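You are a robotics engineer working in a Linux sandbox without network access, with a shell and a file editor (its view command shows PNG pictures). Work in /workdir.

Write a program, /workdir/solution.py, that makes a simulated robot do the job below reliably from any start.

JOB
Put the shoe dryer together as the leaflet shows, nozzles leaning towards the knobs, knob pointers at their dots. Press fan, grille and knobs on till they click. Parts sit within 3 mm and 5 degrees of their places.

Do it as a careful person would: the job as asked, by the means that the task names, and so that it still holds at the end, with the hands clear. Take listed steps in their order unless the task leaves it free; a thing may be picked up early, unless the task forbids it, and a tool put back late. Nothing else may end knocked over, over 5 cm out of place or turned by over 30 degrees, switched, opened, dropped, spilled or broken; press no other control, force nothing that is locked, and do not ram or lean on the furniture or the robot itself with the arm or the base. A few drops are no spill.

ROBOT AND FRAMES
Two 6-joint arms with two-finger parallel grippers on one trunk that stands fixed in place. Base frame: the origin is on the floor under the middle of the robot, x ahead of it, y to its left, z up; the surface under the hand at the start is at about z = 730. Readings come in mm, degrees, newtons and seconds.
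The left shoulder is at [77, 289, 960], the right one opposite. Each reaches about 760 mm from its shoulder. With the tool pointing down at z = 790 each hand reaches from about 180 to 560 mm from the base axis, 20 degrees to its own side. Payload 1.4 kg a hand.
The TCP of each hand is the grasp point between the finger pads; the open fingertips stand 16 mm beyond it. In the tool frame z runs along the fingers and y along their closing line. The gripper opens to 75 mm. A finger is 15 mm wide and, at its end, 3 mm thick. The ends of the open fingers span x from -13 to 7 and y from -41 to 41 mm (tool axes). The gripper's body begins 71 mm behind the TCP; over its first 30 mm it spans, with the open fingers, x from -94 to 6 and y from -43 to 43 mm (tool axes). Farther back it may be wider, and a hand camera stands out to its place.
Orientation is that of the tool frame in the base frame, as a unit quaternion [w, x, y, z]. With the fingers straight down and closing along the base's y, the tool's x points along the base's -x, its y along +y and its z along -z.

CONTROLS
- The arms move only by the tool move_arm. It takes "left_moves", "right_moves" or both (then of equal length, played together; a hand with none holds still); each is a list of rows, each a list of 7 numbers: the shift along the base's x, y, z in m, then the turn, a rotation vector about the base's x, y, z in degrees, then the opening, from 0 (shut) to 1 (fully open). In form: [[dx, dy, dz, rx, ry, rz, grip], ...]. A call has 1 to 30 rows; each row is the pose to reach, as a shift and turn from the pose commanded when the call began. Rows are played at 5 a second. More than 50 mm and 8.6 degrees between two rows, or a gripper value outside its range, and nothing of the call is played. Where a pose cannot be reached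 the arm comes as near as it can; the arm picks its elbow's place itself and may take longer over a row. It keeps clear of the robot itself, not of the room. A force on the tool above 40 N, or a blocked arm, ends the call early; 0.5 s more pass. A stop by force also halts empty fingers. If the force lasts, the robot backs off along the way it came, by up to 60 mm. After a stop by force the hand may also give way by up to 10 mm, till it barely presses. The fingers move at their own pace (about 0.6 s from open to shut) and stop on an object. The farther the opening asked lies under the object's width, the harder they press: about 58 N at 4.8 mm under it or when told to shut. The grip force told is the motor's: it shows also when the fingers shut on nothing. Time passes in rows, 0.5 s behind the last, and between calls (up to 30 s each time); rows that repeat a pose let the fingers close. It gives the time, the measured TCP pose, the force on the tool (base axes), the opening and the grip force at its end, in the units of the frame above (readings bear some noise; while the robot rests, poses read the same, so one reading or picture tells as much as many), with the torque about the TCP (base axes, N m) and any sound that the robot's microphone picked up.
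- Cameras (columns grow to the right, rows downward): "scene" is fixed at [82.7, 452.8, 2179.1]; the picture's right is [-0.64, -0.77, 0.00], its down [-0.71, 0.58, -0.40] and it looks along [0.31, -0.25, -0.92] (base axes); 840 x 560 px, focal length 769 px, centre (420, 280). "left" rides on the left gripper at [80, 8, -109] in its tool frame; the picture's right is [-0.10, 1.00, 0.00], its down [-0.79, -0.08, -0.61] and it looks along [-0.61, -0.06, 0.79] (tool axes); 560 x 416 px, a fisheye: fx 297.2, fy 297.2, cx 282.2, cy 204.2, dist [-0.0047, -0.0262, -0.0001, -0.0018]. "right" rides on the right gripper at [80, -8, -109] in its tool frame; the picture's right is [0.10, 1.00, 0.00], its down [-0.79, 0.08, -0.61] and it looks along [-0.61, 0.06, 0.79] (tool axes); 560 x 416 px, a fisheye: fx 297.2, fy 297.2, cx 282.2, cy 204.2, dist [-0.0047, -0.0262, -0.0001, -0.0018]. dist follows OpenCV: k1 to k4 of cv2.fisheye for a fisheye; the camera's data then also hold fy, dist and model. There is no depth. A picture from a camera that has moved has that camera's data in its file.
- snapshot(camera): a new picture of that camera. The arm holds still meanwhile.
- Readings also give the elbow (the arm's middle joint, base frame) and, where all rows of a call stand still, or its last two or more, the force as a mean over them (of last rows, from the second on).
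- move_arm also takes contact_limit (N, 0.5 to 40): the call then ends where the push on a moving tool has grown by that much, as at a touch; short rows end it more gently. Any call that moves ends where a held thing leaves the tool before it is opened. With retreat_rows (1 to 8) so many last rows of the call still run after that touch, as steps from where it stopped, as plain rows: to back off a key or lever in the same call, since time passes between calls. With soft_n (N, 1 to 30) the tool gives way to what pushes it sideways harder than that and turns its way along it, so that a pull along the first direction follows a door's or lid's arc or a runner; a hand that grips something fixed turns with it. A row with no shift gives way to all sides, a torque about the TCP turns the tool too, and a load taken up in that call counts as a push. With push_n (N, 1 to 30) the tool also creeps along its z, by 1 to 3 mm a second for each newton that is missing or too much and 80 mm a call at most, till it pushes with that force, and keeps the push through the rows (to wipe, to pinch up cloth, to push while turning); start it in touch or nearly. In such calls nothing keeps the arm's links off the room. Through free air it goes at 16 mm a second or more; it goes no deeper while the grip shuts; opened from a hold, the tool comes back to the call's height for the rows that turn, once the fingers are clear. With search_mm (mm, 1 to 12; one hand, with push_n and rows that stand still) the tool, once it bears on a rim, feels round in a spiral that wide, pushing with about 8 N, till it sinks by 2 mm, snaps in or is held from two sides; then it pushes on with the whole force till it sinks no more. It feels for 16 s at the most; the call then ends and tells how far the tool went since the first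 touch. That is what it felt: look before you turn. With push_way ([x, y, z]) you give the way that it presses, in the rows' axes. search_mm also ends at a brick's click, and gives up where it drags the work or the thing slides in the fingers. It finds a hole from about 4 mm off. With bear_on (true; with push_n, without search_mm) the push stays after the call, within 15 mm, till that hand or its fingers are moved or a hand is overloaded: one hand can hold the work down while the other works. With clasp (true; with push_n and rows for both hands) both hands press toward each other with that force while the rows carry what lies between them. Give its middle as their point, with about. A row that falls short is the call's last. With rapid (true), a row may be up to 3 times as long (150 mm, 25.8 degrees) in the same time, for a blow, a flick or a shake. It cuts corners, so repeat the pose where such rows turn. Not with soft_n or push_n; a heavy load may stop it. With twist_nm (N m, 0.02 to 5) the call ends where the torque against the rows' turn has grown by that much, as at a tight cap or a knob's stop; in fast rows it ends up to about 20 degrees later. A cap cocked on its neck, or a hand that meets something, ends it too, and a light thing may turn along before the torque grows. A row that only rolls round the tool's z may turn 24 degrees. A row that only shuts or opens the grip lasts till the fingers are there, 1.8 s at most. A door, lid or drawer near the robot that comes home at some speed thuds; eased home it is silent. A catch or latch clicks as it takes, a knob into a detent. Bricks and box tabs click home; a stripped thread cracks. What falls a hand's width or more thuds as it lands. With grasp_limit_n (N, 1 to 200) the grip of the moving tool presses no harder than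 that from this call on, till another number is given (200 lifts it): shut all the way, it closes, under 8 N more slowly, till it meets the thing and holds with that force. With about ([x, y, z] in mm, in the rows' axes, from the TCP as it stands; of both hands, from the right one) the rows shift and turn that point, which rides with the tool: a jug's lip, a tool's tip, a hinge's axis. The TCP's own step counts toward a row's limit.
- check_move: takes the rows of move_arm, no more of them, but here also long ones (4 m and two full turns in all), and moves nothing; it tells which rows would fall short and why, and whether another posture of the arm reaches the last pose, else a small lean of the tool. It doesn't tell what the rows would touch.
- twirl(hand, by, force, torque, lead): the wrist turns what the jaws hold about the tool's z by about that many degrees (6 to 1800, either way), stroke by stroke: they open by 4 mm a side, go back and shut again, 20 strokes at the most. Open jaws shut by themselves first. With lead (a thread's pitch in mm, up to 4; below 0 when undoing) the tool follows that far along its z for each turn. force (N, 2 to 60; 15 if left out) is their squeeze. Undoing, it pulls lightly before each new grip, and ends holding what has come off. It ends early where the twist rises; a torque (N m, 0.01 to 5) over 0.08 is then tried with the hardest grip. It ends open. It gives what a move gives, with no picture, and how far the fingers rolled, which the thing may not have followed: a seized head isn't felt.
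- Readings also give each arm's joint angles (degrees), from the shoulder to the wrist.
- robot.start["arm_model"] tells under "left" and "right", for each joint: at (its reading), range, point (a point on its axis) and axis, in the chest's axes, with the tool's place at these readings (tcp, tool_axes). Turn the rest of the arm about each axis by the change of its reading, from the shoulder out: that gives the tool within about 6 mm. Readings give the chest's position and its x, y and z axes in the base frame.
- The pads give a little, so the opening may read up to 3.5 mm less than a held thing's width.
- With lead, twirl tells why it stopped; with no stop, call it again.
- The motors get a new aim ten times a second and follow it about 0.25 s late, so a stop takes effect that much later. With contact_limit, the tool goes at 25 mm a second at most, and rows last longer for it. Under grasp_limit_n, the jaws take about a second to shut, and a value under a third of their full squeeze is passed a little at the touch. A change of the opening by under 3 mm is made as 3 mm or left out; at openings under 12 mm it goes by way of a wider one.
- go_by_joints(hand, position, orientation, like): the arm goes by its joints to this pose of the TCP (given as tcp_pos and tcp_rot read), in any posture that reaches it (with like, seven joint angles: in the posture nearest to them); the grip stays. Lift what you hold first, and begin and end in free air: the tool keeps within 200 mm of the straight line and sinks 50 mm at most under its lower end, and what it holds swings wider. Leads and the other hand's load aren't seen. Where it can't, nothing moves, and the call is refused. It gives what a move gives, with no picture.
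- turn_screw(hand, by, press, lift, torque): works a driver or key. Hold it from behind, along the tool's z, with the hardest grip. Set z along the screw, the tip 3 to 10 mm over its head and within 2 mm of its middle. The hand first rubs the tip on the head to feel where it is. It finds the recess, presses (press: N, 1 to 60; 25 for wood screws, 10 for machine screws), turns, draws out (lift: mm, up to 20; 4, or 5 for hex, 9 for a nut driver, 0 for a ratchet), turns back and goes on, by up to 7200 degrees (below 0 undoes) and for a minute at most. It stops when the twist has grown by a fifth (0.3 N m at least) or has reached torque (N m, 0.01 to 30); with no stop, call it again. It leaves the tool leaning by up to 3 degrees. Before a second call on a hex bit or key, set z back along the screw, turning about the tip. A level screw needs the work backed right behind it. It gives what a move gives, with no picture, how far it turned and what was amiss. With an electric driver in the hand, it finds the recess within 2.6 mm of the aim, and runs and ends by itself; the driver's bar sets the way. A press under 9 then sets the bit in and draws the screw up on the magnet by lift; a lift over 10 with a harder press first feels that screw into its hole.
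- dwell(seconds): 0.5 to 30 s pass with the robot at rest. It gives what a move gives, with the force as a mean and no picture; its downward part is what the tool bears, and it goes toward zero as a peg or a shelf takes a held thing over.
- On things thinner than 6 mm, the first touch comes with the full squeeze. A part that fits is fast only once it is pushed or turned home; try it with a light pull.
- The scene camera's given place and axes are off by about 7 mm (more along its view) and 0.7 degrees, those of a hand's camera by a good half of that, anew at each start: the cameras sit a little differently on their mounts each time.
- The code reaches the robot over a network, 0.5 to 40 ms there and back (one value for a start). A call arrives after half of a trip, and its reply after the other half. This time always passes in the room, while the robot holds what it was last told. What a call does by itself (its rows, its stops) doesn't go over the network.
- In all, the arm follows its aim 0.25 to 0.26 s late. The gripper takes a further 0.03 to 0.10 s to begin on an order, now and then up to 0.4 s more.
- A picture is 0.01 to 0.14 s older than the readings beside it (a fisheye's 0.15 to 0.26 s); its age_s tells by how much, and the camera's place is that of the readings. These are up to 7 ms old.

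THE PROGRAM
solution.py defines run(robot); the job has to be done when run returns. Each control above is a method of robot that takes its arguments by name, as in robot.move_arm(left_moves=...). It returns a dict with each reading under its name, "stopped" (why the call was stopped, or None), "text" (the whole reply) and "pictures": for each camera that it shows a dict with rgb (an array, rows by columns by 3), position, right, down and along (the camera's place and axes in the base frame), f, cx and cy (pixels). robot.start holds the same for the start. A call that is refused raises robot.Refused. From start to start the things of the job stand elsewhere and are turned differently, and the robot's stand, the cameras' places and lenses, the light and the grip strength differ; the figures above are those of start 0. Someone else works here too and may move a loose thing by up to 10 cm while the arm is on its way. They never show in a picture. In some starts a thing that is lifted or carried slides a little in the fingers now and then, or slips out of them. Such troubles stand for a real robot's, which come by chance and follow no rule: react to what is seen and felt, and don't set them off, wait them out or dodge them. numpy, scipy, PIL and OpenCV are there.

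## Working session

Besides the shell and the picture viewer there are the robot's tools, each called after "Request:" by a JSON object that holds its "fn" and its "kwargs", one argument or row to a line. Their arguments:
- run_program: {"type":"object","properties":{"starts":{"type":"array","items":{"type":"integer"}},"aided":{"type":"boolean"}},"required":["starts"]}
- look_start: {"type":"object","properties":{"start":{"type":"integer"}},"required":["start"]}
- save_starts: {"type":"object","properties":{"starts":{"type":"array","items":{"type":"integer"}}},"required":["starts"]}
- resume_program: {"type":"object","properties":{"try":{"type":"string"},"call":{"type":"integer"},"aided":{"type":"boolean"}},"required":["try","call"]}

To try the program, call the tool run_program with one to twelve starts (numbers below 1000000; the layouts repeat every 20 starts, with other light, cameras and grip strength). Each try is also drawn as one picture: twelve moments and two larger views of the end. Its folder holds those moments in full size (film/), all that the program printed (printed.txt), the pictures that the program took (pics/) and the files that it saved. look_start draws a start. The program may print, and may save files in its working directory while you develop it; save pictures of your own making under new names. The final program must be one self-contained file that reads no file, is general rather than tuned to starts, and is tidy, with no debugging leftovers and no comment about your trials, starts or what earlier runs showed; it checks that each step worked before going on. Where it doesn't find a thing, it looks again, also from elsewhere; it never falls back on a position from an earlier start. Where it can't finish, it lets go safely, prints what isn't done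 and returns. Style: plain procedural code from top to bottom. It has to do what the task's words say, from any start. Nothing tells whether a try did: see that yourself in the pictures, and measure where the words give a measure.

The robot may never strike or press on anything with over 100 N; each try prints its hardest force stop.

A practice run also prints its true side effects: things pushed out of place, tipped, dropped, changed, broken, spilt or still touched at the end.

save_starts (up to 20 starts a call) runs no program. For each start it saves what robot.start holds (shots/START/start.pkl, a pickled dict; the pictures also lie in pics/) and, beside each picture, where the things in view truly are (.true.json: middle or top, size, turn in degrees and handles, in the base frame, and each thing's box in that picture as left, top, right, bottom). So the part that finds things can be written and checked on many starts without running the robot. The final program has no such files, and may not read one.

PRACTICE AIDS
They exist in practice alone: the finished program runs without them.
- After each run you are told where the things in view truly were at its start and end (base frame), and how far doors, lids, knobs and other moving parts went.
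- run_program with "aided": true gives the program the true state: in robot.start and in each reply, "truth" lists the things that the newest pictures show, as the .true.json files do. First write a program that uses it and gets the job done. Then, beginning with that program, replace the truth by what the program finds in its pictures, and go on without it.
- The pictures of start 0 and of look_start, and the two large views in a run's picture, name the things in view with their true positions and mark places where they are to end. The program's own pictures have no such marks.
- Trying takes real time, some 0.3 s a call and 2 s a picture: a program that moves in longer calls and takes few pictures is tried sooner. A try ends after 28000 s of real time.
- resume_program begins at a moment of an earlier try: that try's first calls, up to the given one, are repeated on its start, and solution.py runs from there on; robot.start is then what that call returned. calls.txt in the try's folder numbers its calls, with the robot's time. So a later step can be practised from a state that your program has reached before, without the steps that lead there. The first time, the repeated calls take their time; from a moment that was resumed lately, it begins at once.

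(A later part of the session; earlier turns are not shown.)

```bash
cd /workdir; cat src/m10_handling.py
```

```text
# ---------------------------------------------------------------- taking and putting

HOVER = 4
FEELING_FORCE = 4
ENTERED = 2.6
ASTRAY = 9
SLIDING_FORCE = 4


def load_pose(arm):
    return tool_now(arm) @ arm['in hand']


def still_held(world, arm):
    """Whether the fingers still have their part; if not, it is looked for below them."""
    if arm['held'] is not None and arm['width'] < 5:
        part, arm['held'] = arm['held'], None
        note('LOST', None, part['kind'], None, load_pose(arm)[:3, 3])  # DBG
        forget(world, part)
        straight(world, arm, shift(z=30) @ tool_now(arm))
        look_for_missing(world, load_pose(arm)[:3, 3])
    return arm['held'] is not None


def let_go(world, arm, move):
    """Loosen the fingers, so that the part comes to rest between them, then open them and draw the hand back."""
    for opening in (arm['width'] + 6, max(move['room'], arm['width'] + 12)):
        set_opening(world, arm, opening)
    arm['held'] = None
    straight(world, arm, tool_now(arm) @ shift(z=-move['back']), 8)


def play_in_grip(move):
    """How far a part may sit off the planned grasp: more if it is taken askew, or if it rocks on a nozzle's bend."""
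    rocking = (move['part']['kind'] == 'nozzle') * (1 if abs(move['grasp'][Y, Y]) < 0.5 else 0.2)
    return HOLDING + np.maximum(TWISTING * min(move['skew'], 20) / 20, ROCKING * rocking)


def take(world, move):
    """Pick a part up. True if it is in the fingers."""
    arm, part, grasp = move['arm'], move['part'], move['grasp']
    use_arm(world, arm)
    set_opening(world, arm, move['gape'])
    tool = part['pose'] @ grasp @ move['skewing']
    if travel(world, arm, joints_for(arm, tool @ shift(z=-move['back']))):
        if not check_part(world, arm, part):
            return False
        tool = part['pose'] @ grasp @ move['skewing']
        if straight(world, arm, tool @ shift(z=-9), 9) and settle(world, arm, tool, -tool[:3, Z], 0.8):
            x, _, z, _, pitch, _ = gap(PAD, inv(tool_now(arm)) @ tool @ PAD)
            set_opening(world, arm, 0)
            note('shut', None, part['kind'], None, arm['width'], move['width'], [x, z, pitch], arm['force'])  # DBG
            if -6.5 < arm['width'] - move['width'] < 5:
                arm['held'], arm['in hand'] = part, PAD @ shift(x, 0, z) @ rot(Y, pitch) @ inv(PAD) @ inv(grasp)
                arm['play'], arm['before slip'] = play_in_grip(move), []
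                straight(world, arm, shift(z=lift_from(part['pose'])) @ tool, 6)
                if still_held(world, arm):
                    check_load(world, arm)
                return arm['held'] is part
            part.setdefault('bad grasps', []).append(grasp)
        set_opening(world, arm, move['gape'])
        straight(world, arm, tool @ shift(z=-move['back']))
    note('MISSED', None, part['kind'], None)  # DBG
    part.setdefault('missed by ' + arm['name'], []).append(tool)
    find_again(world, part)
    return False


def slide(world, move):
    """Press a fingertip on a part and draw it along the ground."""
    arm, part, step = move['arm'], move['part'], move['step']
    note('SLIDE', None, part['kind'], None, arm['name'], middle_of(part), step, move['tool'][:3, Z], len(getattr(world['robot'], 'log', [])))  # DBG
    use_arm(world, arm)
    set_opening(world, arm, 0)
    before, part['slides'] = middle_of(part), part.get('slides', 0) + 1
    if not travel(world, arm, joints_for(arm, shift(z=LIFT) @ move['tool'])) or not check_part(world, arm, part):
        return
    tool = shift(*middle_of(part) - before) @ move['tool']
    if straight(world, arm, shift(z=4) @ tool, 6):
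        shares = np.concatenate([np.zeros(5), np.linspace(0, 1, int(norm(step) / 4) + 2), np.ones(2)])
        tools = shift(*np.outer(shares, step).T) @ tool
        forces = SLIDING_FORCE * (np.outer(shares > 0, 0.5 * unit(step)) - np.outer(np.minimum(np.arange(len(shares)) / 4, 1), UP))
        path = [joints + leaning(arm, joints, force, at[:3, 3]) for joints, force, at in zip(joints_near(arm, tools), forces, tools)]
        if all(play(world, arm, path[first:first + 30], first > 0) for first in range(0, len(path), 30)):
            part['pose'] = shift(*step) @ part['pose']
        note('slid', None, part['kind'], None, gap(tools[-1], tool_now(arm)), arm['force'])  # DBG
    straight(world, arm, shift(z=LIFT) @ tool_now(arm), 6)
    find_again(world, part)


def bear(world, arm, pose, force, heading=(0, 0, 0), rows=4):
    """Send the held part to a pose, leaning so that it bears there with this force (N).

    heading: the way that it is to move, against which the joints' friction is made up for.
    """
    tool = pose @ inv(arm['in hand'])
    joints = joints_near(arm, tool)
    ahead = np.clip((joints_near(arm, shift(*np.multiply(4, heading)) @ tool) - joints) / 0.3, -1, 1)
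    aim = joints + leaning(arm, joints, force, pose[:3, 3]) + SLACK * ahead
    return play(world, arm, np.linspace(arm['aim'], aim, rows + 1)[1:], True) and arm['width'] > 5


def ease_off(world, arm):
    bear(world, arm, load_pose(arm), 0 * UP)


def has_sunk(depths):
    return depths[-1] > np.median(depths[:max(len(depths) // 3, 1)]) + ENTERED


def feel_in(world, arm, spot, strokes):
    """Slide and twist the held part to and fro on the rim till it sinks, and follow it down. Gives its depths."""
    rim, centre, drag = spot['pose'][Z, 3] + spot['depth'], np.zeros(3), 0.3 * FEELING_FORCE
    depths, end, idle = [rim - load_pose(arm)[Z, 3]], np.zeros(3), 0
    most_twist = 0 if spot['clicks'] else np.clip(joint_room(arm, tool_now(arm)) - 1, 0, 4.5)
    while depths[-1] < spot['depth'] - 1.8 and len(depths) < strokes + 9:
        sunk = has_sunk(depths)
        if idle > (strokes if abs(depths[0]) < ENTERED and not sunk else 4):
            break
        angle = np.radians(204 * len(depths) + 7 * strokes)
        way = np.array([np.cos(angle), np.sin(angle), 0])
        follows = not idle and (sunk or depths[-1] > ENTERED)
        twist = (-1) ** len(depths) * np.clip(0.5 * len(depths) - 1.5, 0, most_twist)
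        twist = np.clip(gap(spot['pose'], load_pose(arm))[5], -most_twist, most_twist) if sunk or follows else twist
        height = max(spot['depth'] - (depths[-1] + 6 if sunk or follows else depths[0] + 1), -1)
        aim = shift(*centre[:2], height) @ nudge(spot['pose'], [0, 0, 0, 0, 0, twist])
        if follows:
            going = bear(world, arm, aim, -FEELING_FORCE * UP, -UP, 3)
        else:
            radius = 1.5 if sunk else min(2.05 + 0.15 * len(depths), 4.2)
            going = bear(world, arm, shift(*radius * way) @ aim, drag * way - FEELING_FORCE * UP, way, 5)
            last, end = end, gap(spot['pose'], load_pose(arm))[:3] * [1, 1, 0]
            if idle and not sunk:
                centre = np.clip(centre - 0.15 * (last + end), -3.5, 3.5)
                drag = np.clip(drag + 0.08 * (radius - (end - last) @ way / 2), 0, 0.5 * FEELING_FORCE)
        depths.append(rim - load_pose(arm)[Z, 3])
        note('  stroke', None, len(depths), None, depths[-1], gap(spot['pose'], load_pose(arm))[[0, 1, 3, 4, 5]], arm['force'], drag, centre[:2])  # DBG
        idle = 0 if has_sunk(depths) and depths[-1] > max(depths[:-1]) + 0.8 else idle + 1
        if not going or norm(end) > ASTRAY:
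            break
    return depths


def hover(world, arm, spot):
    """Hold the part just above a place, going by pictures of both. False if that can't be done as it is held."""
    solids = around(obstacles(world, arm, [arm['held']]), spot['pose'][:3, 3])
    for _ in range(2):
        if not check_load(world, arm) and spot['depth']:
            return False
        end = spot['pose'] @ inv(arm['in hand'])
        tool = shift(z=spot['depth'] + spot['neck'] + HOVER) @ end
        away, stations = gap(tool_now(arm), tool), np.array([tool, end])
        if (norm(away[3:]) > 25 or joint_room(arm, stations).min() < 0
                or arm_clearance(arm, joints_for(arm, stations), gripper_spheres(arm['width']), solids).min() < -4):
            note('NO ROOM', None, arm['held']['kind'], None, away, joint_room(arm, stations))  # DBG
            return False
        if (norm(away) > 12 and not straight(world, arm, shift(z=6) @ tool, 6)) or not settle(world, arm, tool):
            return False
    return True


def correct_depth(arm, higher):
    """The held part was felt to be so much higher than thought: shift it along the line of sight, as no picture can."""
    sight = unit(carry(arm['in hand'], SHAPES[arm['held']['kind']]['middle']) - arm['mount'][:3, 3])
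    rise = (tool_now(arm)[:3, :3] @ sight)[Z]
    note('correct', None, arm['held']['kind'], None, higher, rise)  # DBG
    if abs(rise) > 0.5:
        arm['in hand'] = shift(*sight * higher / rise) @ arm['in hand']


def insert(world, arm, spot):
    """Get the held part into its hole or onto its shaft. True if it went in."""
    for strokes in (10, 16, 17, 18, 19):
        if not hover(world, arm, spot):
            return False
        on_rim = shift(z=spot['depth'] - 1) @ spot['pose']
        bear(world, arm, on_rim, 0 * UP, -UP, 3 + spot['neck'] // 3)
        bear(world, arm, on_rim, -FEELING_FORCE * UP, -UP, 3)
        note('landed', None, arm['held']['kind'], None, gap(on_rim, load_pose(arm)), arm['force'])  # DBG
        if load_pose(arm)[Z, 3] > on_rim[Z, 3] - 4:
            look(world, arm)
            note('loaded', None, arm['held']['kind'], None, gap(on_rim, load_pose(arm)))  # DBG
        depths = feel_in(world, arm, spot, strokes)
        beside = norm(gap(spot['pose'], load_pose(arm))[:2]) > ASTRAY or depths[-1] > spot['depth'] + 7
        if arm['width'] > 5 and not beside and (has_sunk(depths) or depths[-1] > max(spot['depth'] - 3, 3.5)):
            return True
        ease_off(world, arm)
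        if arm['width'] < 5 or not straight(world, arm, shift(z=12 + spot['neck'] + max(depths[-1], 0)) @ tool_now(arm), 4):
            return False
        if not beside and not -1.5 < np.median(depths) < 4:
            correct_depth(arm, np.clip(np.median(depths), -6, 6))
    return False


def set_pointer(world, arm, spot):
    """Turn the knob on its shaft till the pointer shows at its dot. True if it does."""
    for _ in range(5):
        check_load(world, arm)
        error = gap(spot['pose'], load_pose(arm))[5]
        note('pointer', None, arm['held']['kind'], None, error, arm['held']['pointer seen'])  # DBG
        if arm['held']['pointer seen'] and abs(error) < 1.2:
            return True
        bear(world, arm, spot['pose'] @ rot(Z, -0.3 * np.sign(error)), -2 * UP, rows=3 + int(abs(error) / 5))
    return False


def pressing_force(arm, spot, newtons):
    """A downward force, slanted just enough that the wrist's joints don't yield so far as to count as blocked."""
    joints = joints_near(arm, spot['pose'] @ inv(arm['in hand']))
    wrist = np.transpose([leaning(arm, joints, way, spot['pose'][:3, 3])[3:5] for way in np.eye(3)])
    yielding = -newtons * wrist[:, Z]
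    sideways = np.linalg.lstsq(wrist[:, :2], np.clip(yielding, -9, 9) - yielding, rcond=None)[0]
    return np.append(sideways * min(0.33 * newtons / (norm(sideways) + 1e-9), 1), -newtons)


def press_home(world, arm, spot):
    """Press the held part down, harder and harder, till it clicks. True if it did."""
    for hardest in (26, 29, 31):
        for force in range(8, 41, 3):
            if 'snap' in world['heard'] or arm['force'][Z] > hardest - 1.5 or load_pose(arm)[Z, 3] < spot['pose'][Z, 3] - 12:
                break
            going = bear(world, arm, spot['pose'], pressing_force(arm, spot, force), -UP, 3)
            note('  press', None, force, None, gap(spot['pose'], load_pose(arm)), arm['force'], world['heard'])  # DBG
            if not going:
                break
        bear(world, arm, spot['pose'], 0 * UP, rows=8)
        if 'snap' in world['heard']:
            return True
        grip_anew(world, arm, spot)
        if arm['held']['kind'].endswith('knob') and not set_pointer(world, arm, spot):
            break
    return False


def grip_anew(world, arm, spot):
    """Loosen the fingers, so that the part rights itself in its place, and grip it there."""
    ease_off(world, arm)
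    set_opening(world, arm, arm['width'] + 9)
    settle(world, arm, shift(z=1) @ spot['pose'] @ inv(arm['in hand']), within=0.8)
    set_opening(world, arm, 0)


def put(world, move):
    """Bring the held part to its place and let it go there. False if it is still in the fingers, or lost."""
    arm, part, spot = move['arm'], move['part'], move['to']
    above = shift(z=max(lift_from(spot['pose']), spot['depth'] + 18)) @ spot['pose'] @ inv(arm['in hand'])
    if joint_room(arm, above) < 0 or not travel(world, arm, joints_for(arm, above)):
        return False
    world['heard'] = []
    if spot['depth']:
        done = insert(world, arm, spot)
        if done and spot['clicks']:
            if load_pose(arm)[Z, 3] > spot['pose'][Z, 3] + 3.5:
                grip_anew(world, arm, spot)
            done = (not part['kind'].endswith('knob') or set_pointer(world, arm, spot)) and press_home(world, arm, spot)
    else:
        done = hover(world, arm, spot) and bear(world, arm, shift(z=-1) @ spot['pose'], -1.5 * UP, -UP)
    if not done:
        straight(world, arm, above, 6)
        return False
    ease_off(world, arm)
    let_go(world, arm, move)
    part.update(pose=spot['rest'], information=spread(3, 3))
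    return True
```

```bash
cd /workdir; cat src/m07_seeing.py
```

```text
# ---------------------------------------------------------------- finding the parts

WOOD_TINT = np.array([1.19, 1, 0.74])
HUE_SECTORS = {TEAL: (160, 207, 0.36), GREEN: (213, 264, 0.45), YELLOW: (271, 287, 0.32), ORANGE: (300, 329, 0.58),
               RED: (330, 380, 0.35), BLUE: (95, 155, 0.22)}
MAT = solid(166, -172, 44, 203, TABLE, TABLE + 1)
LEAFLET_WIDTH, LEAFLET_HEIGHT, LEAFLET_LEAN = 420, 297, 27.5
CELL = 4.0
SURE_ENOUGH, BEYOND_DOUBT = 0.45, 0.72
WHOLE_TABLE = np.array([[-310, -590, TABLE - 3], [350, 610, 70]])


def corners_of(body):
    signs = np.array([[x, y, z] for x in (-1, 0, 1) for y in (-1, -0.5, 0, 0.5, 1) for z in (-1, 1)])
    return carry(body[0], signs * body[1])


def covered_by(view, solids):
    """Which pixels show one of the solids."""
    image = np.zeros(view['open'].shape, np.uint8)
    for body in solids:
        fill_hull(image, project(view, corners_of(body)))
    return image > 0


def board_colours(view):
    points = np.array([[x, y, BOARD] for x in range(-190, 121, 15) for y in range(-380, 381, 15)])
    pixels = project(view, points[~hidden(view['pose'][:3, 3], points, FIXTURES, 3)])
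    colours = sample(view['rgb'], pixels)
    return colours[(sample(view['open'], pixels) > 0.99) & (colours.max(1) < 240)]


def label_hues(view, tint, papers, on_base=False):
    """Give each pixel its hue class.

    On the mat, the papers and the base, unless a part is looked for there, only dark grey counts as grey.
    """
    rgb = cv2.GaussianBlur(view['rgb'], (0, 0), 0.7) * (WOOD_TINT / tint).astype(np.float32) + 6
    redness, blueness = np.log(rgb[..., 0] / rgb[..., 1]), np.log(rgb[..., 2] / rgb[..., 1])
    strength, angle = np.hypot(redness, blueness), (np.degrees(np.arctan2(blueness, redness)) - 60) % 360 + 60
    warmth = 0.5 * redness - 0.85 * blueness
    neutral = (redness > -0.085) & (warmth < 0.17) & (strength < 0.25)
    ground = ~neutral & (strength < 0.45) & (view['open'] > 0)
    light = rgb[..., 1] / np.median(rgb[..., 1][ground] if ground.sum() > 500 else rgb[..., 1])
    hues = np.full(light.shape, GROUND_HUE, np.uint8)
    hues[covered_by(view, FIXTURES) | ((light < 0.45) & (redness < 0)) | (view['rgb'][..., 0] > 245)] = UNSURE
    tinged = np.interp(light, [0.25, 0.35, 0.5, 0.7, 1], [0.47, 0.39, 0.27, 0.21, 0.17])
    hues[neutral | ((warmth < tinged) & (strength < tinged + 0.05) & (redness > -0.085))] = GREY
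    hues[neutral & (light > 1.5)] = WHITE
    for surface, share in [([BASE], 0.8 if on_base else 0.35), ([MAT], 0.65), (papers, 0.7)]:
        area = covered_by(view, surface) & (hues == GREY)
        lit = covered_by(view, surface) & neutral & (view['open'] > 0)
        if lit.any():
            hues[area & (light > share * np.percentile(light[lit], 70))] = UNSURE
    for hue, (first, last, least) in HUE_SECTORS.items():
        hues[(angle > first) & (angle < last) & (strength > least)] = hue
    rims = cv2.morphologyEx((hues == YELLOW).astype(np.uint8), cv2.MORPH_CLOSE, np.ones((5, 5), np.uint8))
    for outline in cv2.findContours(rims, cv2.RETR_EXTERNAL, cv2.CHAIN_APPROX_SIMPLE)[0]:
        cv2.fillConvexPoly(rims, cv2.convexHull(outline), 1)
    hues[(rims > 0) & (hues <= GREY)] = YELLOW
    view['hues'], view['light'], view['pale'] = hues, light, (neutral & (light > 0.9)).astype(np.float32)


def hues_at(view, points, screens):
    """The hue class that the view shows for each point, -1 where it doesn't show the point."""
    height, width = view['open'].shape
    column, row = np.clip(np.rint(project(view, points)), 0, [width - 1, height - 1]).astype(int).T
    hues = np.where(view['open'][row, column] > 0, view['hues'][row, column].astype(np.int8), -1)
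    shown = np.flatnonzero(hues >= 0)
    hues[shown[hidden(view['pose'][:3, 3], points[shown], screens)]] = -1
    return hues


def count_votes(views, points, screens):
    """How many views show each hue class at each point."""
    votes = np.zeros((BLUE + 2, len(points)), np.uint8)
    for view in views:
        votes[hues_at(view, points, screens), np.arange(len(points))] += 1
    return votes[:-1]


def support(votes, hue):
    """From -1 to 1: how well the votes agree that there is a thing of this hue."""
    votes = votes.astype(np.float32)
    against = votes[GROUND_HUE] + votes[WHITE] + 0.15 * (votes[UNSURE:].sum(0) - votes[hue])
    return (votes[hue] - against) / (votes[hue] + against + 1)


def climb(score, poses, spreads, random, tries=120):
    """The best pose found by shaking the best of the given ones by ever smaller (6-number) spreads."""
    for wobble in spreads:
        best = poses[np.argsort(-score(poses))[:6]]
        poses = best[random.integers(len(best), size=tries)]
        steps = random.normal(0, 1, (tries, 6)) * wobble
        poses[:, :3, :3] = Rotation.from_rotvec(steps[:, 3:], degrees=True).as_matrix() @ poses[:, :3, :3]
        poses[:, :3, 3] += steps[:, :3]
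        poses = np.concatenate([best, poses])
    scores = score(poses)
    return poses[scores.argmax()], scores.max()


def find_leaflet(views, random):
    """Solids of the leaflet's card and its strut; none if no view shows it."""
    lean, half = rot(Y, LEAFLET_LEAN), LEAFLET_WIDTH / 2
    border = [(y, z, 0, out) for y in np.linspace(-half + 20, half - 20, 9) for z, out in ((0, -1), (LEAFLET_HEIGHT, 1))]
    border += [(side * half, z, side, 0) for side in (-1, 1) for z in np.linspace(15, LEAFLET_HEIGHT - 15, 8)]
    border = np.array(border)
    points = [carry(lean, np.column_stack([0 * border[:, 0], border[:, :2] + way * border[:, 2:]]))
              for way in (-5, -40, 5, 25)]
    points, signs = np.vstack(points), np.repeat([1, 1, -1, -1], len(border))

    def score(poses):
        total = np.zeros(len(poses))
        for view in views:
            pixels = project(view, carry(poses, points))
            total += ((sample(view['pale'], pixels) - 0.5) * sample(view['open'], pixels)) @ signs
        return total

    x, y, yaw = np.mgrid[130:341:30, -450:481:30, -24:25:8].reshape(3, -1)
    pose, merit = climb(score, shift(x, y, TABLE) @ rot(Z, yaw), np.outer([12, 8, 5, 3, 2, 1], [1, 1, 0, 0, 0, 0.3]), random)
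    card = moved(pose @ lean, [solid(2, 0, 3, half + 1, 0, LEAFLET_HEIGHT)])
    strut = moved(pose @ shift(x=181) @ rot(Y, -20), [solid(0, 0, 4, half - 5, 0, 215)])
    return card + strut if merit > 40 else []


def edge_evidence(view, shape, pose, reach, screens):
    """Find the shape's outline in a view: its points, their pixel offsets and slopes, and which were found."""
    eye = carry(inv(pose), view['pose'][:3, 3])
    edges, marks = shape['edges'], shape['marks']
    facing = [np.sum((eye - edges[:, :3]) * edges[:, k:k + 3], 1) for k in (6, 9)]
    outline = facing[0] * facing[1] < 0
    edges = edges[outline, :6] * np.where(facing[1][outline, None] > 0, [1, 1, 1, -1, -1, -1], 1)
    edges = edges[~hidden(eye, edges[:, :3], shape['solids'], -0.7)]
    if shape['hue'] == GREY:
        edges = edges[carry(pose, edges[:, :3])[:, Z] > TABLE + 6]
    rays, light, dark = unit(eye - marks[:, :3]), marks[:, 6:9], marks[:, 9:]
    shaded = ((light - dark) @ pose[Z, :3] > 0.6) | np.all(light == dark, 1)
    marks = marks[shaded & (np.sum(rays * light, 1) > 0.3) & (np.sum(rays * dark, 1) > 0.3), :6]
    is_mark = np.repeat([False, True], [len(edges), len(marks)])
    points = carry(pose, np.vstack([edges, marks])[:, :3])
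    pixels, normals, slopes = edge_geometry(view, points, np.vstack([edges, marks])[:, 3:] @ pose[:3, :3].T)
    shown = (sample(view['open'], pixels) > 0.99) & ~hidden(view['pose'][:3, 3], points, screens, 0.5)
    points, pixels, normals, slopes, is_mark = (a[shown] for a in (points, pixels, normals, slopes, is_mark))
    offsets = np.arange(-reach - 2.25, reach + 2.3, 0.5)
    line = pixels[:, None] + offsets[:, None] * normals[:, None]
    colours = sample(view['rgb'], line)
    column, row = np.moveaxis(np.clip(np.rint(line), 0, np.array(view['open'].shape[::-1]) - 1).astype(int), -1, 0)
    hues = view['hues'][row, column]
    own = uniform_filter1d((hues == shape['hue']) + 0.4 * (hues == UNSURE), 3, axis=1)
    step, middle = colours[:, 5:-2] - colours[:, 2:-5], (offsets[7:] + offsets[:-7]) / 2
    level = colours[:, 5:-2].mean(2) + colours[:, 2:-5].mean(2) + 40
    tinting = norm(step - step.mean(2, keepdims=True), axis=2)
    contrast = np.where(is_mark[:, None], np.maximum(step.sum(2), 0) / 2, np.hypot(norm(step, axis=2), 2 * tinting))
    border = np.where(is_mark[:, None], 0.7 * own[:, :-7], own[:, :-7] * (1.25 - own[:, 7:]) + 0.05)
    found, merit = best_peak(contrast, middle, border * np.exp(-0.5 * (middle / reach) ** 2) / level)
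    telling = np.where(is_mark, 1, 1 - 0.6 * own[:, -4:].mean(1))
    return points, found, slopes, merit > 0.03, np.maximum(telling, merit > 0.03)


def fit_shape(views, shape, pose, reaches, screens, prior, expected):
    """Move the pose till the shape's outline lies on the pictures' edges; also gives information and fit."""
    pivot = shift(*shape['middle'])
    pose, expected = pose @ pivot, expected @ pivot
    for reach in reaches:
        evidence = [edge_evidence(view, shape, pose @ inv(pivot), reach, screens) for view in views]
        points, offsets, slopes, found, telling = (np.concatenate(column) for column in zip(*evidence))
        rows = motion_rows(points[found], slopes[found], pose[:3, 3])
        step, information = robust_step(rows, offsets[found], 0.25 + reach / 5, prior, gap(pose, expected))
        pose = nudge(pose, step)
    fit = np.sum(np.exp(-0.5 * ((offsets[found] - rows @ step) / 0.6) ** 2)) / (telling.sum() + 20)
    return pose @ inv(pivot), information, fit


def look_alikes(kind):
    """Moves that take a part into poses that look much the same."""
    middle = shift(*SHAPES[kind]['middle'])
    flips = [np.eye(4), rot(Y, 180)]
    if kind.endswith('duct'):
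        flips += [rot(Z, 90), rot(Z, 90) @ rot(Y, 180)]
    elif kind == 'cartridge':
        flips = [np.eye(4), rot(Y, 90)]
    elif kind.endswith('knob'):
        flips += [rot(Z, yaw) @ rot(Y, 90) for yaw in (0, 90, 180, 270)]
    elif kind == 'nozzle':
        flips = [np.eye(4), rot(Y, -28) @ rot(X, 180) @ rot(Y, 28)]
    return [middle @ flip @ inv(middle) for flip in flips]


def showing(views, point):
    """The views that have the point in sight, nearest first."""
    near = sorted(views, key=lambda view: norm(view['pose'][:3, 3] - point))
    spots = point + 20 * np.vstack([np.eye(3), -np.eye(3)])
    return [view for view in near if np.sum(hues_at(view, spots, [BASE]) >= 0) > 2]


def solids_near(solids, point, radius):
    return [body for body in solids if distance_to(body, point) < radius]


def wrong_shade(views, shape, pose):
    """How far the part's brightness lies outside of what its kind has; lying, a duct catches more light."""
    points = carry(pose, shape['inside'])
    lights = np.concatenate([sample(view['light'], project(view, points))[hues_at(view, points, []) == shape['hue']]
                             for view in views])
    light = np.median(lights) / (1 + 0.5 * norm(pose[:2, Z])) if len(lights) else 1
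    return min(abs(np.log(light / np.clip(light, *shape['shades']))), 0.6)


def match(views, kind, pose, screens, reaches=(5, 4, 3, 2, 1.5), prior=spread(10, 15), expected=None):
    """Refine a guessed pose, pulled towards the expected one; gives a finding, with a quality from outline and hues."""
    shape = SHAPES[kind]
    screens = around(solids_near(screens, pose[:3, 3], 260), pose[:3, 3])
    pose, information, fit = fit_shape(views, shape, pose, reaches, screens, prior, pose if expected is None else expected)
    points = carry(pose, np.vstack([shape['inside'], shape['outside']]))
    inside, outside = support(count_votes(views, points, screens), shape['hue']).reshape(2, -1)
    quality = fit + 0.5 * inside.mean() - 0.5 * np.maximum(outside, 0).mean()
    return {'kind': kind, 'pose': pose, 'information': information, 'fit': fit, 'quality': quality, 'pointer seen': False}


def judge(views, kind, pose, screens, reaches=(5, 4, 3, 2, 1.5)):
    """As match, with the quality lessened if the part has the wrong shade, floats or sticks in something."""
    finding, shape = match(views, kind, pose, screens, reaches), SHAPES[kind]
    points = carry(finding['pose'], shape['inside'])
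    near = GROUND + solids_near(screens, points[0], 180)
    heights = [distance_to(body, points).min() for body in near]
    misplaced = max(-min(heights[:2]), 0) + min(max(min(heights) - 6, 0), 10)
    within = np.any([distance_to(body, points) < 0 for body in near if body[1][Z] != (HOLDER_TOP - BOARD) / 2], 0)
    crowded = np.mean(within & np.all([distance_to(hole, points) > 0 for hole in HOLES], 0))
    finding['quality'] -= 0.04 * misplaced + 1.5 * max(crowded - 0.25, 0) + wrong_shade(views, shape, finding['pose'])
    return finding


def best_of(findings):
    return max(findings, key=lambda finding: finding['quality'])


def pointer_slant(view, pose):
    """The small angle from the pose's x axis to the pointer that lies along it, by a line through the pointer's middle."""
    along, across, angle = np.arange(2, 9.6, 0.25), np.arange(-2.6, 2.65, 0.1), 0
    strip = np.stack(np.broadcast_arrays(along[:, None], across, KNOB_OUTLINE[1][1]), -1)
    for _ in range(3):
        white = sample(view['rgb'].min(2), project(view, carry(pose, strip)))
        white -= np.linspace(white[:, :3].mean(1), white[:, -3:].mean(1), len(across)).T
        bar = np.maximum(white - white.max(1, keepdims=True) / 4, 1e-9)
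        middles = bar @ across / bar.sum(1)
        slope = np.median(middles[16:] - middles[:-16]) / (along[16] - along[0])
        turn = np.degrees(np.arctan(slope))
        pose, angle = pose @ shift(y=np.median(middles - slope * along)) @ rot(Z, turn), angle + turn
    return angle


def pointer_turn(views, kind, pose):
    """By how much the white pointer on a knob is turned from the pose's x axis; None if no view shows it."""
    angles, along, across = np.arange(-180, 180, 1.0), np.arange(2.0, 9.5), np.arange(-3.5, 3.6, 0.25)
    strip = np.stack(np.broadcast_arrays(along[:, None], across, KNOB_OUTLINE[1][1]), -1).reshape(-1, 3)
    points = carry(pose @ rot(Z, angles), strip).reshape(len(angles), len(along), len(across), 3)
    total, weighed = np.zeros(len(angles)), []
    for view in views:
        eye = carry(inv(pose), view['pose'][:3, 3]) - strip[0]
        if unit(eye)[Z] < 0.3:
            continue
        pixels = project(view, points)
        white = uniform_filter1d(np.log(sample(view['rgb'].min(2), pixels) + 8), 7, axis=2)
        own = sample(np.float32(view['hues'] == SHAPES[kind]['hue']) + np.float32(view['hues'] == UNSURE) / 2, pixels)
        flanked = (own[..., :-18] * own[..., 18:]).mean(1, keepdims=True) ** 0.25
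        bar = (white[..., 9:-9] - (white[..., :-18] + white[..., 18:]) / 2) * flanked
        shows = np.minimum(bar, 1.3 * np.median(bar, 1, keepdims=True)).mean(1).max(1)
        if shows.max() > np.clip(4 * np.percentile(shows, 75), 0.05, 0.15):
            weighed.append((unit(eye)[Z] / norm(eye) ** 3, view))
            total += weighed[-1][0] * shows
    if not weighed:
        return None
    best = angles[total.argmax()]
    peak = np.maximum(total - 0.75 * total.max(), 0) * (np.abs((angles - best + 180) % 360 - 180) < 30)
    turn = np.degrees(np.angle(peak @ np.exp(1j * np.radians(angles))))
    slant = pointer_slant(max(weighed, key=lambda pair: pair[0])[1], pose @ rot(Z, turn))
    return turn + 0.85 * slant * (abs(slant) < 8)


def vents_are_low(views, pose):
    """Whether a cartridge's dark vents lie towards the bottom of this pose; standing, it is taken to be upright."""
    if abs(pose[Z, Z]) > 0.8:
        return pose[Z, Z] > 0
    x, z = np.meshgrid([-15.5, -8, 0, 8, 15.5], np.r_[6:20, 25:39])
    lead = 0
    for view in views:
        eye = carry(inv(pose), view['pose'][:3, 3])
        points = carry(pose, np.stack([x, 0 * x + np.copysign(6, eye[Y]), z], -1))
        if np.mean(hues_at(view, points.reshape(-1, 3), [BASE]) == GREEN) > 0.7:
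            darkness = np.log(sample(view['rgb'][..., 1], project(view, points)) + 8) @ [3, -2, -2, -2, 3]
            lead += (darkness[:14].mean() - darkness[14:].mean()) * abs(eye[Y]) / norm(eye) ** 2
    return lead >= 0


def read_marks(views, part, trust=1.0):
    """Turn a part's pose to agree with its pointer or its vents."""
    if part['kind'] == 'cartridge' and not vents_are_low(views, part['pose']):
        part['pose'] = part['pose'] @ shift(z=44) @ rot(Y, 180)
    turn = pointer_turn(views, part['kind'], part['pose']) if part['kind'].endswith('knob') else None
    if turn is not None:
        small = abs(turn) < 6 and part.get('pointer seen')
        part['pose'], part['pointer seen'] = part['pose'] @ rot(Z, trust * turn if small else turn), True
    return part


def settled(kind, pose):
    """The pose laid level on its nearest side and put down on the table or the board."""
    middle = pose @ shift(*SHAPES[kind]['middle'])
    axis = middle[:3, np.abs(middle[Z, :3]).argmax()]
    axis = axis * np.sign(axis[Z])
    middle = nudge(middle, np.concatenate([[0, 0, 0], unit(np.cross(axis, UP)) * angle_between(axis, UP)]))
    pose = middle @ shift(*-SHAPES[kind]['middle'])
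    points = carry(pose, SHAPES[kind]['edges'][:, :3])
    return shift(z=-min(distance_to(body, points + 100 * UP).min() - 100 for body in GROUND)) @ pose


def best_reading(views, guesses, screens, random):
    """The best finding near the guesses (kind, pose); while it is doubtful, its neighbours are tried too."""
    findings = [judge(views, kind, pose @ flip, screens) for kind, pose in guesses for flip in look_alikes(kind)]
    for turn in range(24):
        best = best_of(findings)
        if not 0.1 + 0.012 * turn < best['quality'] < 1 - 0.008 * turn:
            break
        kind = random.choice([best['kind']] + [kind for kind, _ in guesses if kind.endswith('duct')])
        middle = best['pose'] @ shift(*SHAPES[best['kind']]['middle'])
        middle = nudge(middle, random.normal(0, [2, 2, 2, 6, 6, 6]))
        if kind.endswith('duct'):
            middle = middle @ shift(z=random.choice([-12, 0, 12])) @ rot(Z, random.normal(0, 25))
        flips = look_alikes(kind)
        pose = middle @ shift(*-SHAPES[kind]['middle']) @ flips[turn % len(flips)]
        findings.append(judge(views, kind, settled(kind, pose) if turn // 4 % 2 == 0 else pose, screens))
    best = best_of(findings)
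    return read_marks(views, judge(views, best['kind'], best['pose'], screens, (3, 2, 1.5)))


def search_field(field, corner, kind, seed, random):
    """The pose near the seed at which a part of this kind best fills a grid of support values."""
    shape = SHAPES[kind]
    points = np.vstack([shape['inside'], shape['outside'][::2]]) - shape['middle']
    weights = np.repeat([1, -0.7], [len(shape['inside']), len(points) - len(shape['inside'])]) / len(shape['inside'])

    def score(poses):
        cells = np.clip(((carry(poses, points) - corner) / CELL + 0.5).astype(int), 0, np.array(field.shape) - 1)
        return field[cells[..., X], cells[..., Y], cells[..., Z]] @ weights

    guesses = []
    for _ in range(3):
        poses = shift(*(seed + random.normal(0, 6, (1500, 3))).T)
        poses[:, :3, :3] = Rotation.random(len(poses), random_state=random).as_matrix()
        poses[:100, :3, :3] = rot(Z, random.uniform(0, 360, 100))[:, :3, :3]
        guesses.append(climb(score, poses, np.outer([8, 6, 5, 4, 3, 2, 1.5, 1], [1, 1, 1, 2, 2, 2]), random, 200))
    pose, merit = max(guesses, key=lambda guess: guess[1])
    return pose @ shift(*-shape['middle']), merit


def find_parts(views, wanted, region, known, random):
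    """Findings, best first, of the wanted kinds {kind: count} in a box region, beside the known solids."""
    corner = region[0]
    grid = np.stack(np.meshgrid(*(np.arange(low, high, CELL) for low, high in region.T), indexing='ij'), -1)
    floor = count_votes(views, grid[:, :, 0].reshape(-1, 3), [BASE]).reshape(-1, *grid.shape[:2])
    table = cv2.erode((floor[GROUND_HUE] > floor[GREY] + floor[WHITE]).astype(np.uint8), None)
    fill_hull(table, np.argwhere(table | (distance_to(GROUND[1], grid[:, :, 0]) < 0))[:, ::-1].copy())
    free = np.repeat(cv2.dilate(table, None, iterations=5)[..., None] > 0, grid.shape[2], 2)

    def clear_out(solids, margin):
        for body in solids:
            extent = (carry(body[0], body[1] * np.array(list(np.ndindex(2, 2, 2))) * 2 - body[1]) - corner) / CELL
            block = tuple(slice(max(int(a) - 2, 0), max(int(b) + 4, 0)) for a, b in zip(extent.min(0), extent.max(0)))
            free[block] &= distance_to(body, grid[block]) > margin

    free &= np.pad(np.ones(np.array(free.shape) - 2, bool), 1)
    clear_out([GROUND[1], BASE] + known, 0)
    votes = count_votes(views, grid[free], [BASE] + [body for body in known if norm(body[1]) > 150])
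    counted, findings, screens = free.copy(), [], FIXTURES + known
    for hue in dict.fromkeys(SHAPES[kind]['hue'] for kind in wanted):
        kinds = [kind for kind in wanted if SHAPES[kind]['hue'] == hue]
        field = np.full(free.shape, -1, np.float32)
        field[counted] = support(votes, hue)
        seeds = sum(weight * gaussian_filter(np.maximum(field, 0), width, mode='constant', truncate=2.5)
                    for weight, width in ((1.25, 1.6), (-1.25, 7)))
        for _ in range(2 * sum(wanted[kind] for kind in kinds) + 10):
            seed = grid[np.unravel_index(np.argmax(seeds * free), seeds.shape)]
            sure = [finding['kind'] for finding in findings if finding['quality'] > BEYOND_DOUBT]
            if np.max(seeds * free) < 0.2 or all(sure.count(kind) >= wanted[kind] for kind in kinds):
                break
            near = showing(views, seed)[:9]
            guesses = [(kind, search_field(np.where(free, field, -0.5), corner, kind, seed, random)[0]) for kind in kinds]
            best = best_reading(near, guesses, screens, random)
            if best['quality'] > SURE_ENOUGH:
                findings.append(best)
                screens = screens + moved(best['pose'], SHAPES[best['kind']]['solids'])
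                clear_out(moved(best['pose'], SHAPES[best['kind']]['solids']), 2)
                for body in moved(best['pose'], SHAPES[best['kind']]['solids']):
                    near = np.nonzero(seeds > 0.15)
                    seeds[near] *= distance_to(body, grid[near]) > 12
            near = np.nonzero(seeds > 0.15)
            seeds[near] *= norm(grid[near] - seed, axis=1) > 30
    return sorted(findings, key=lambda finding: -finding['quality'])
```

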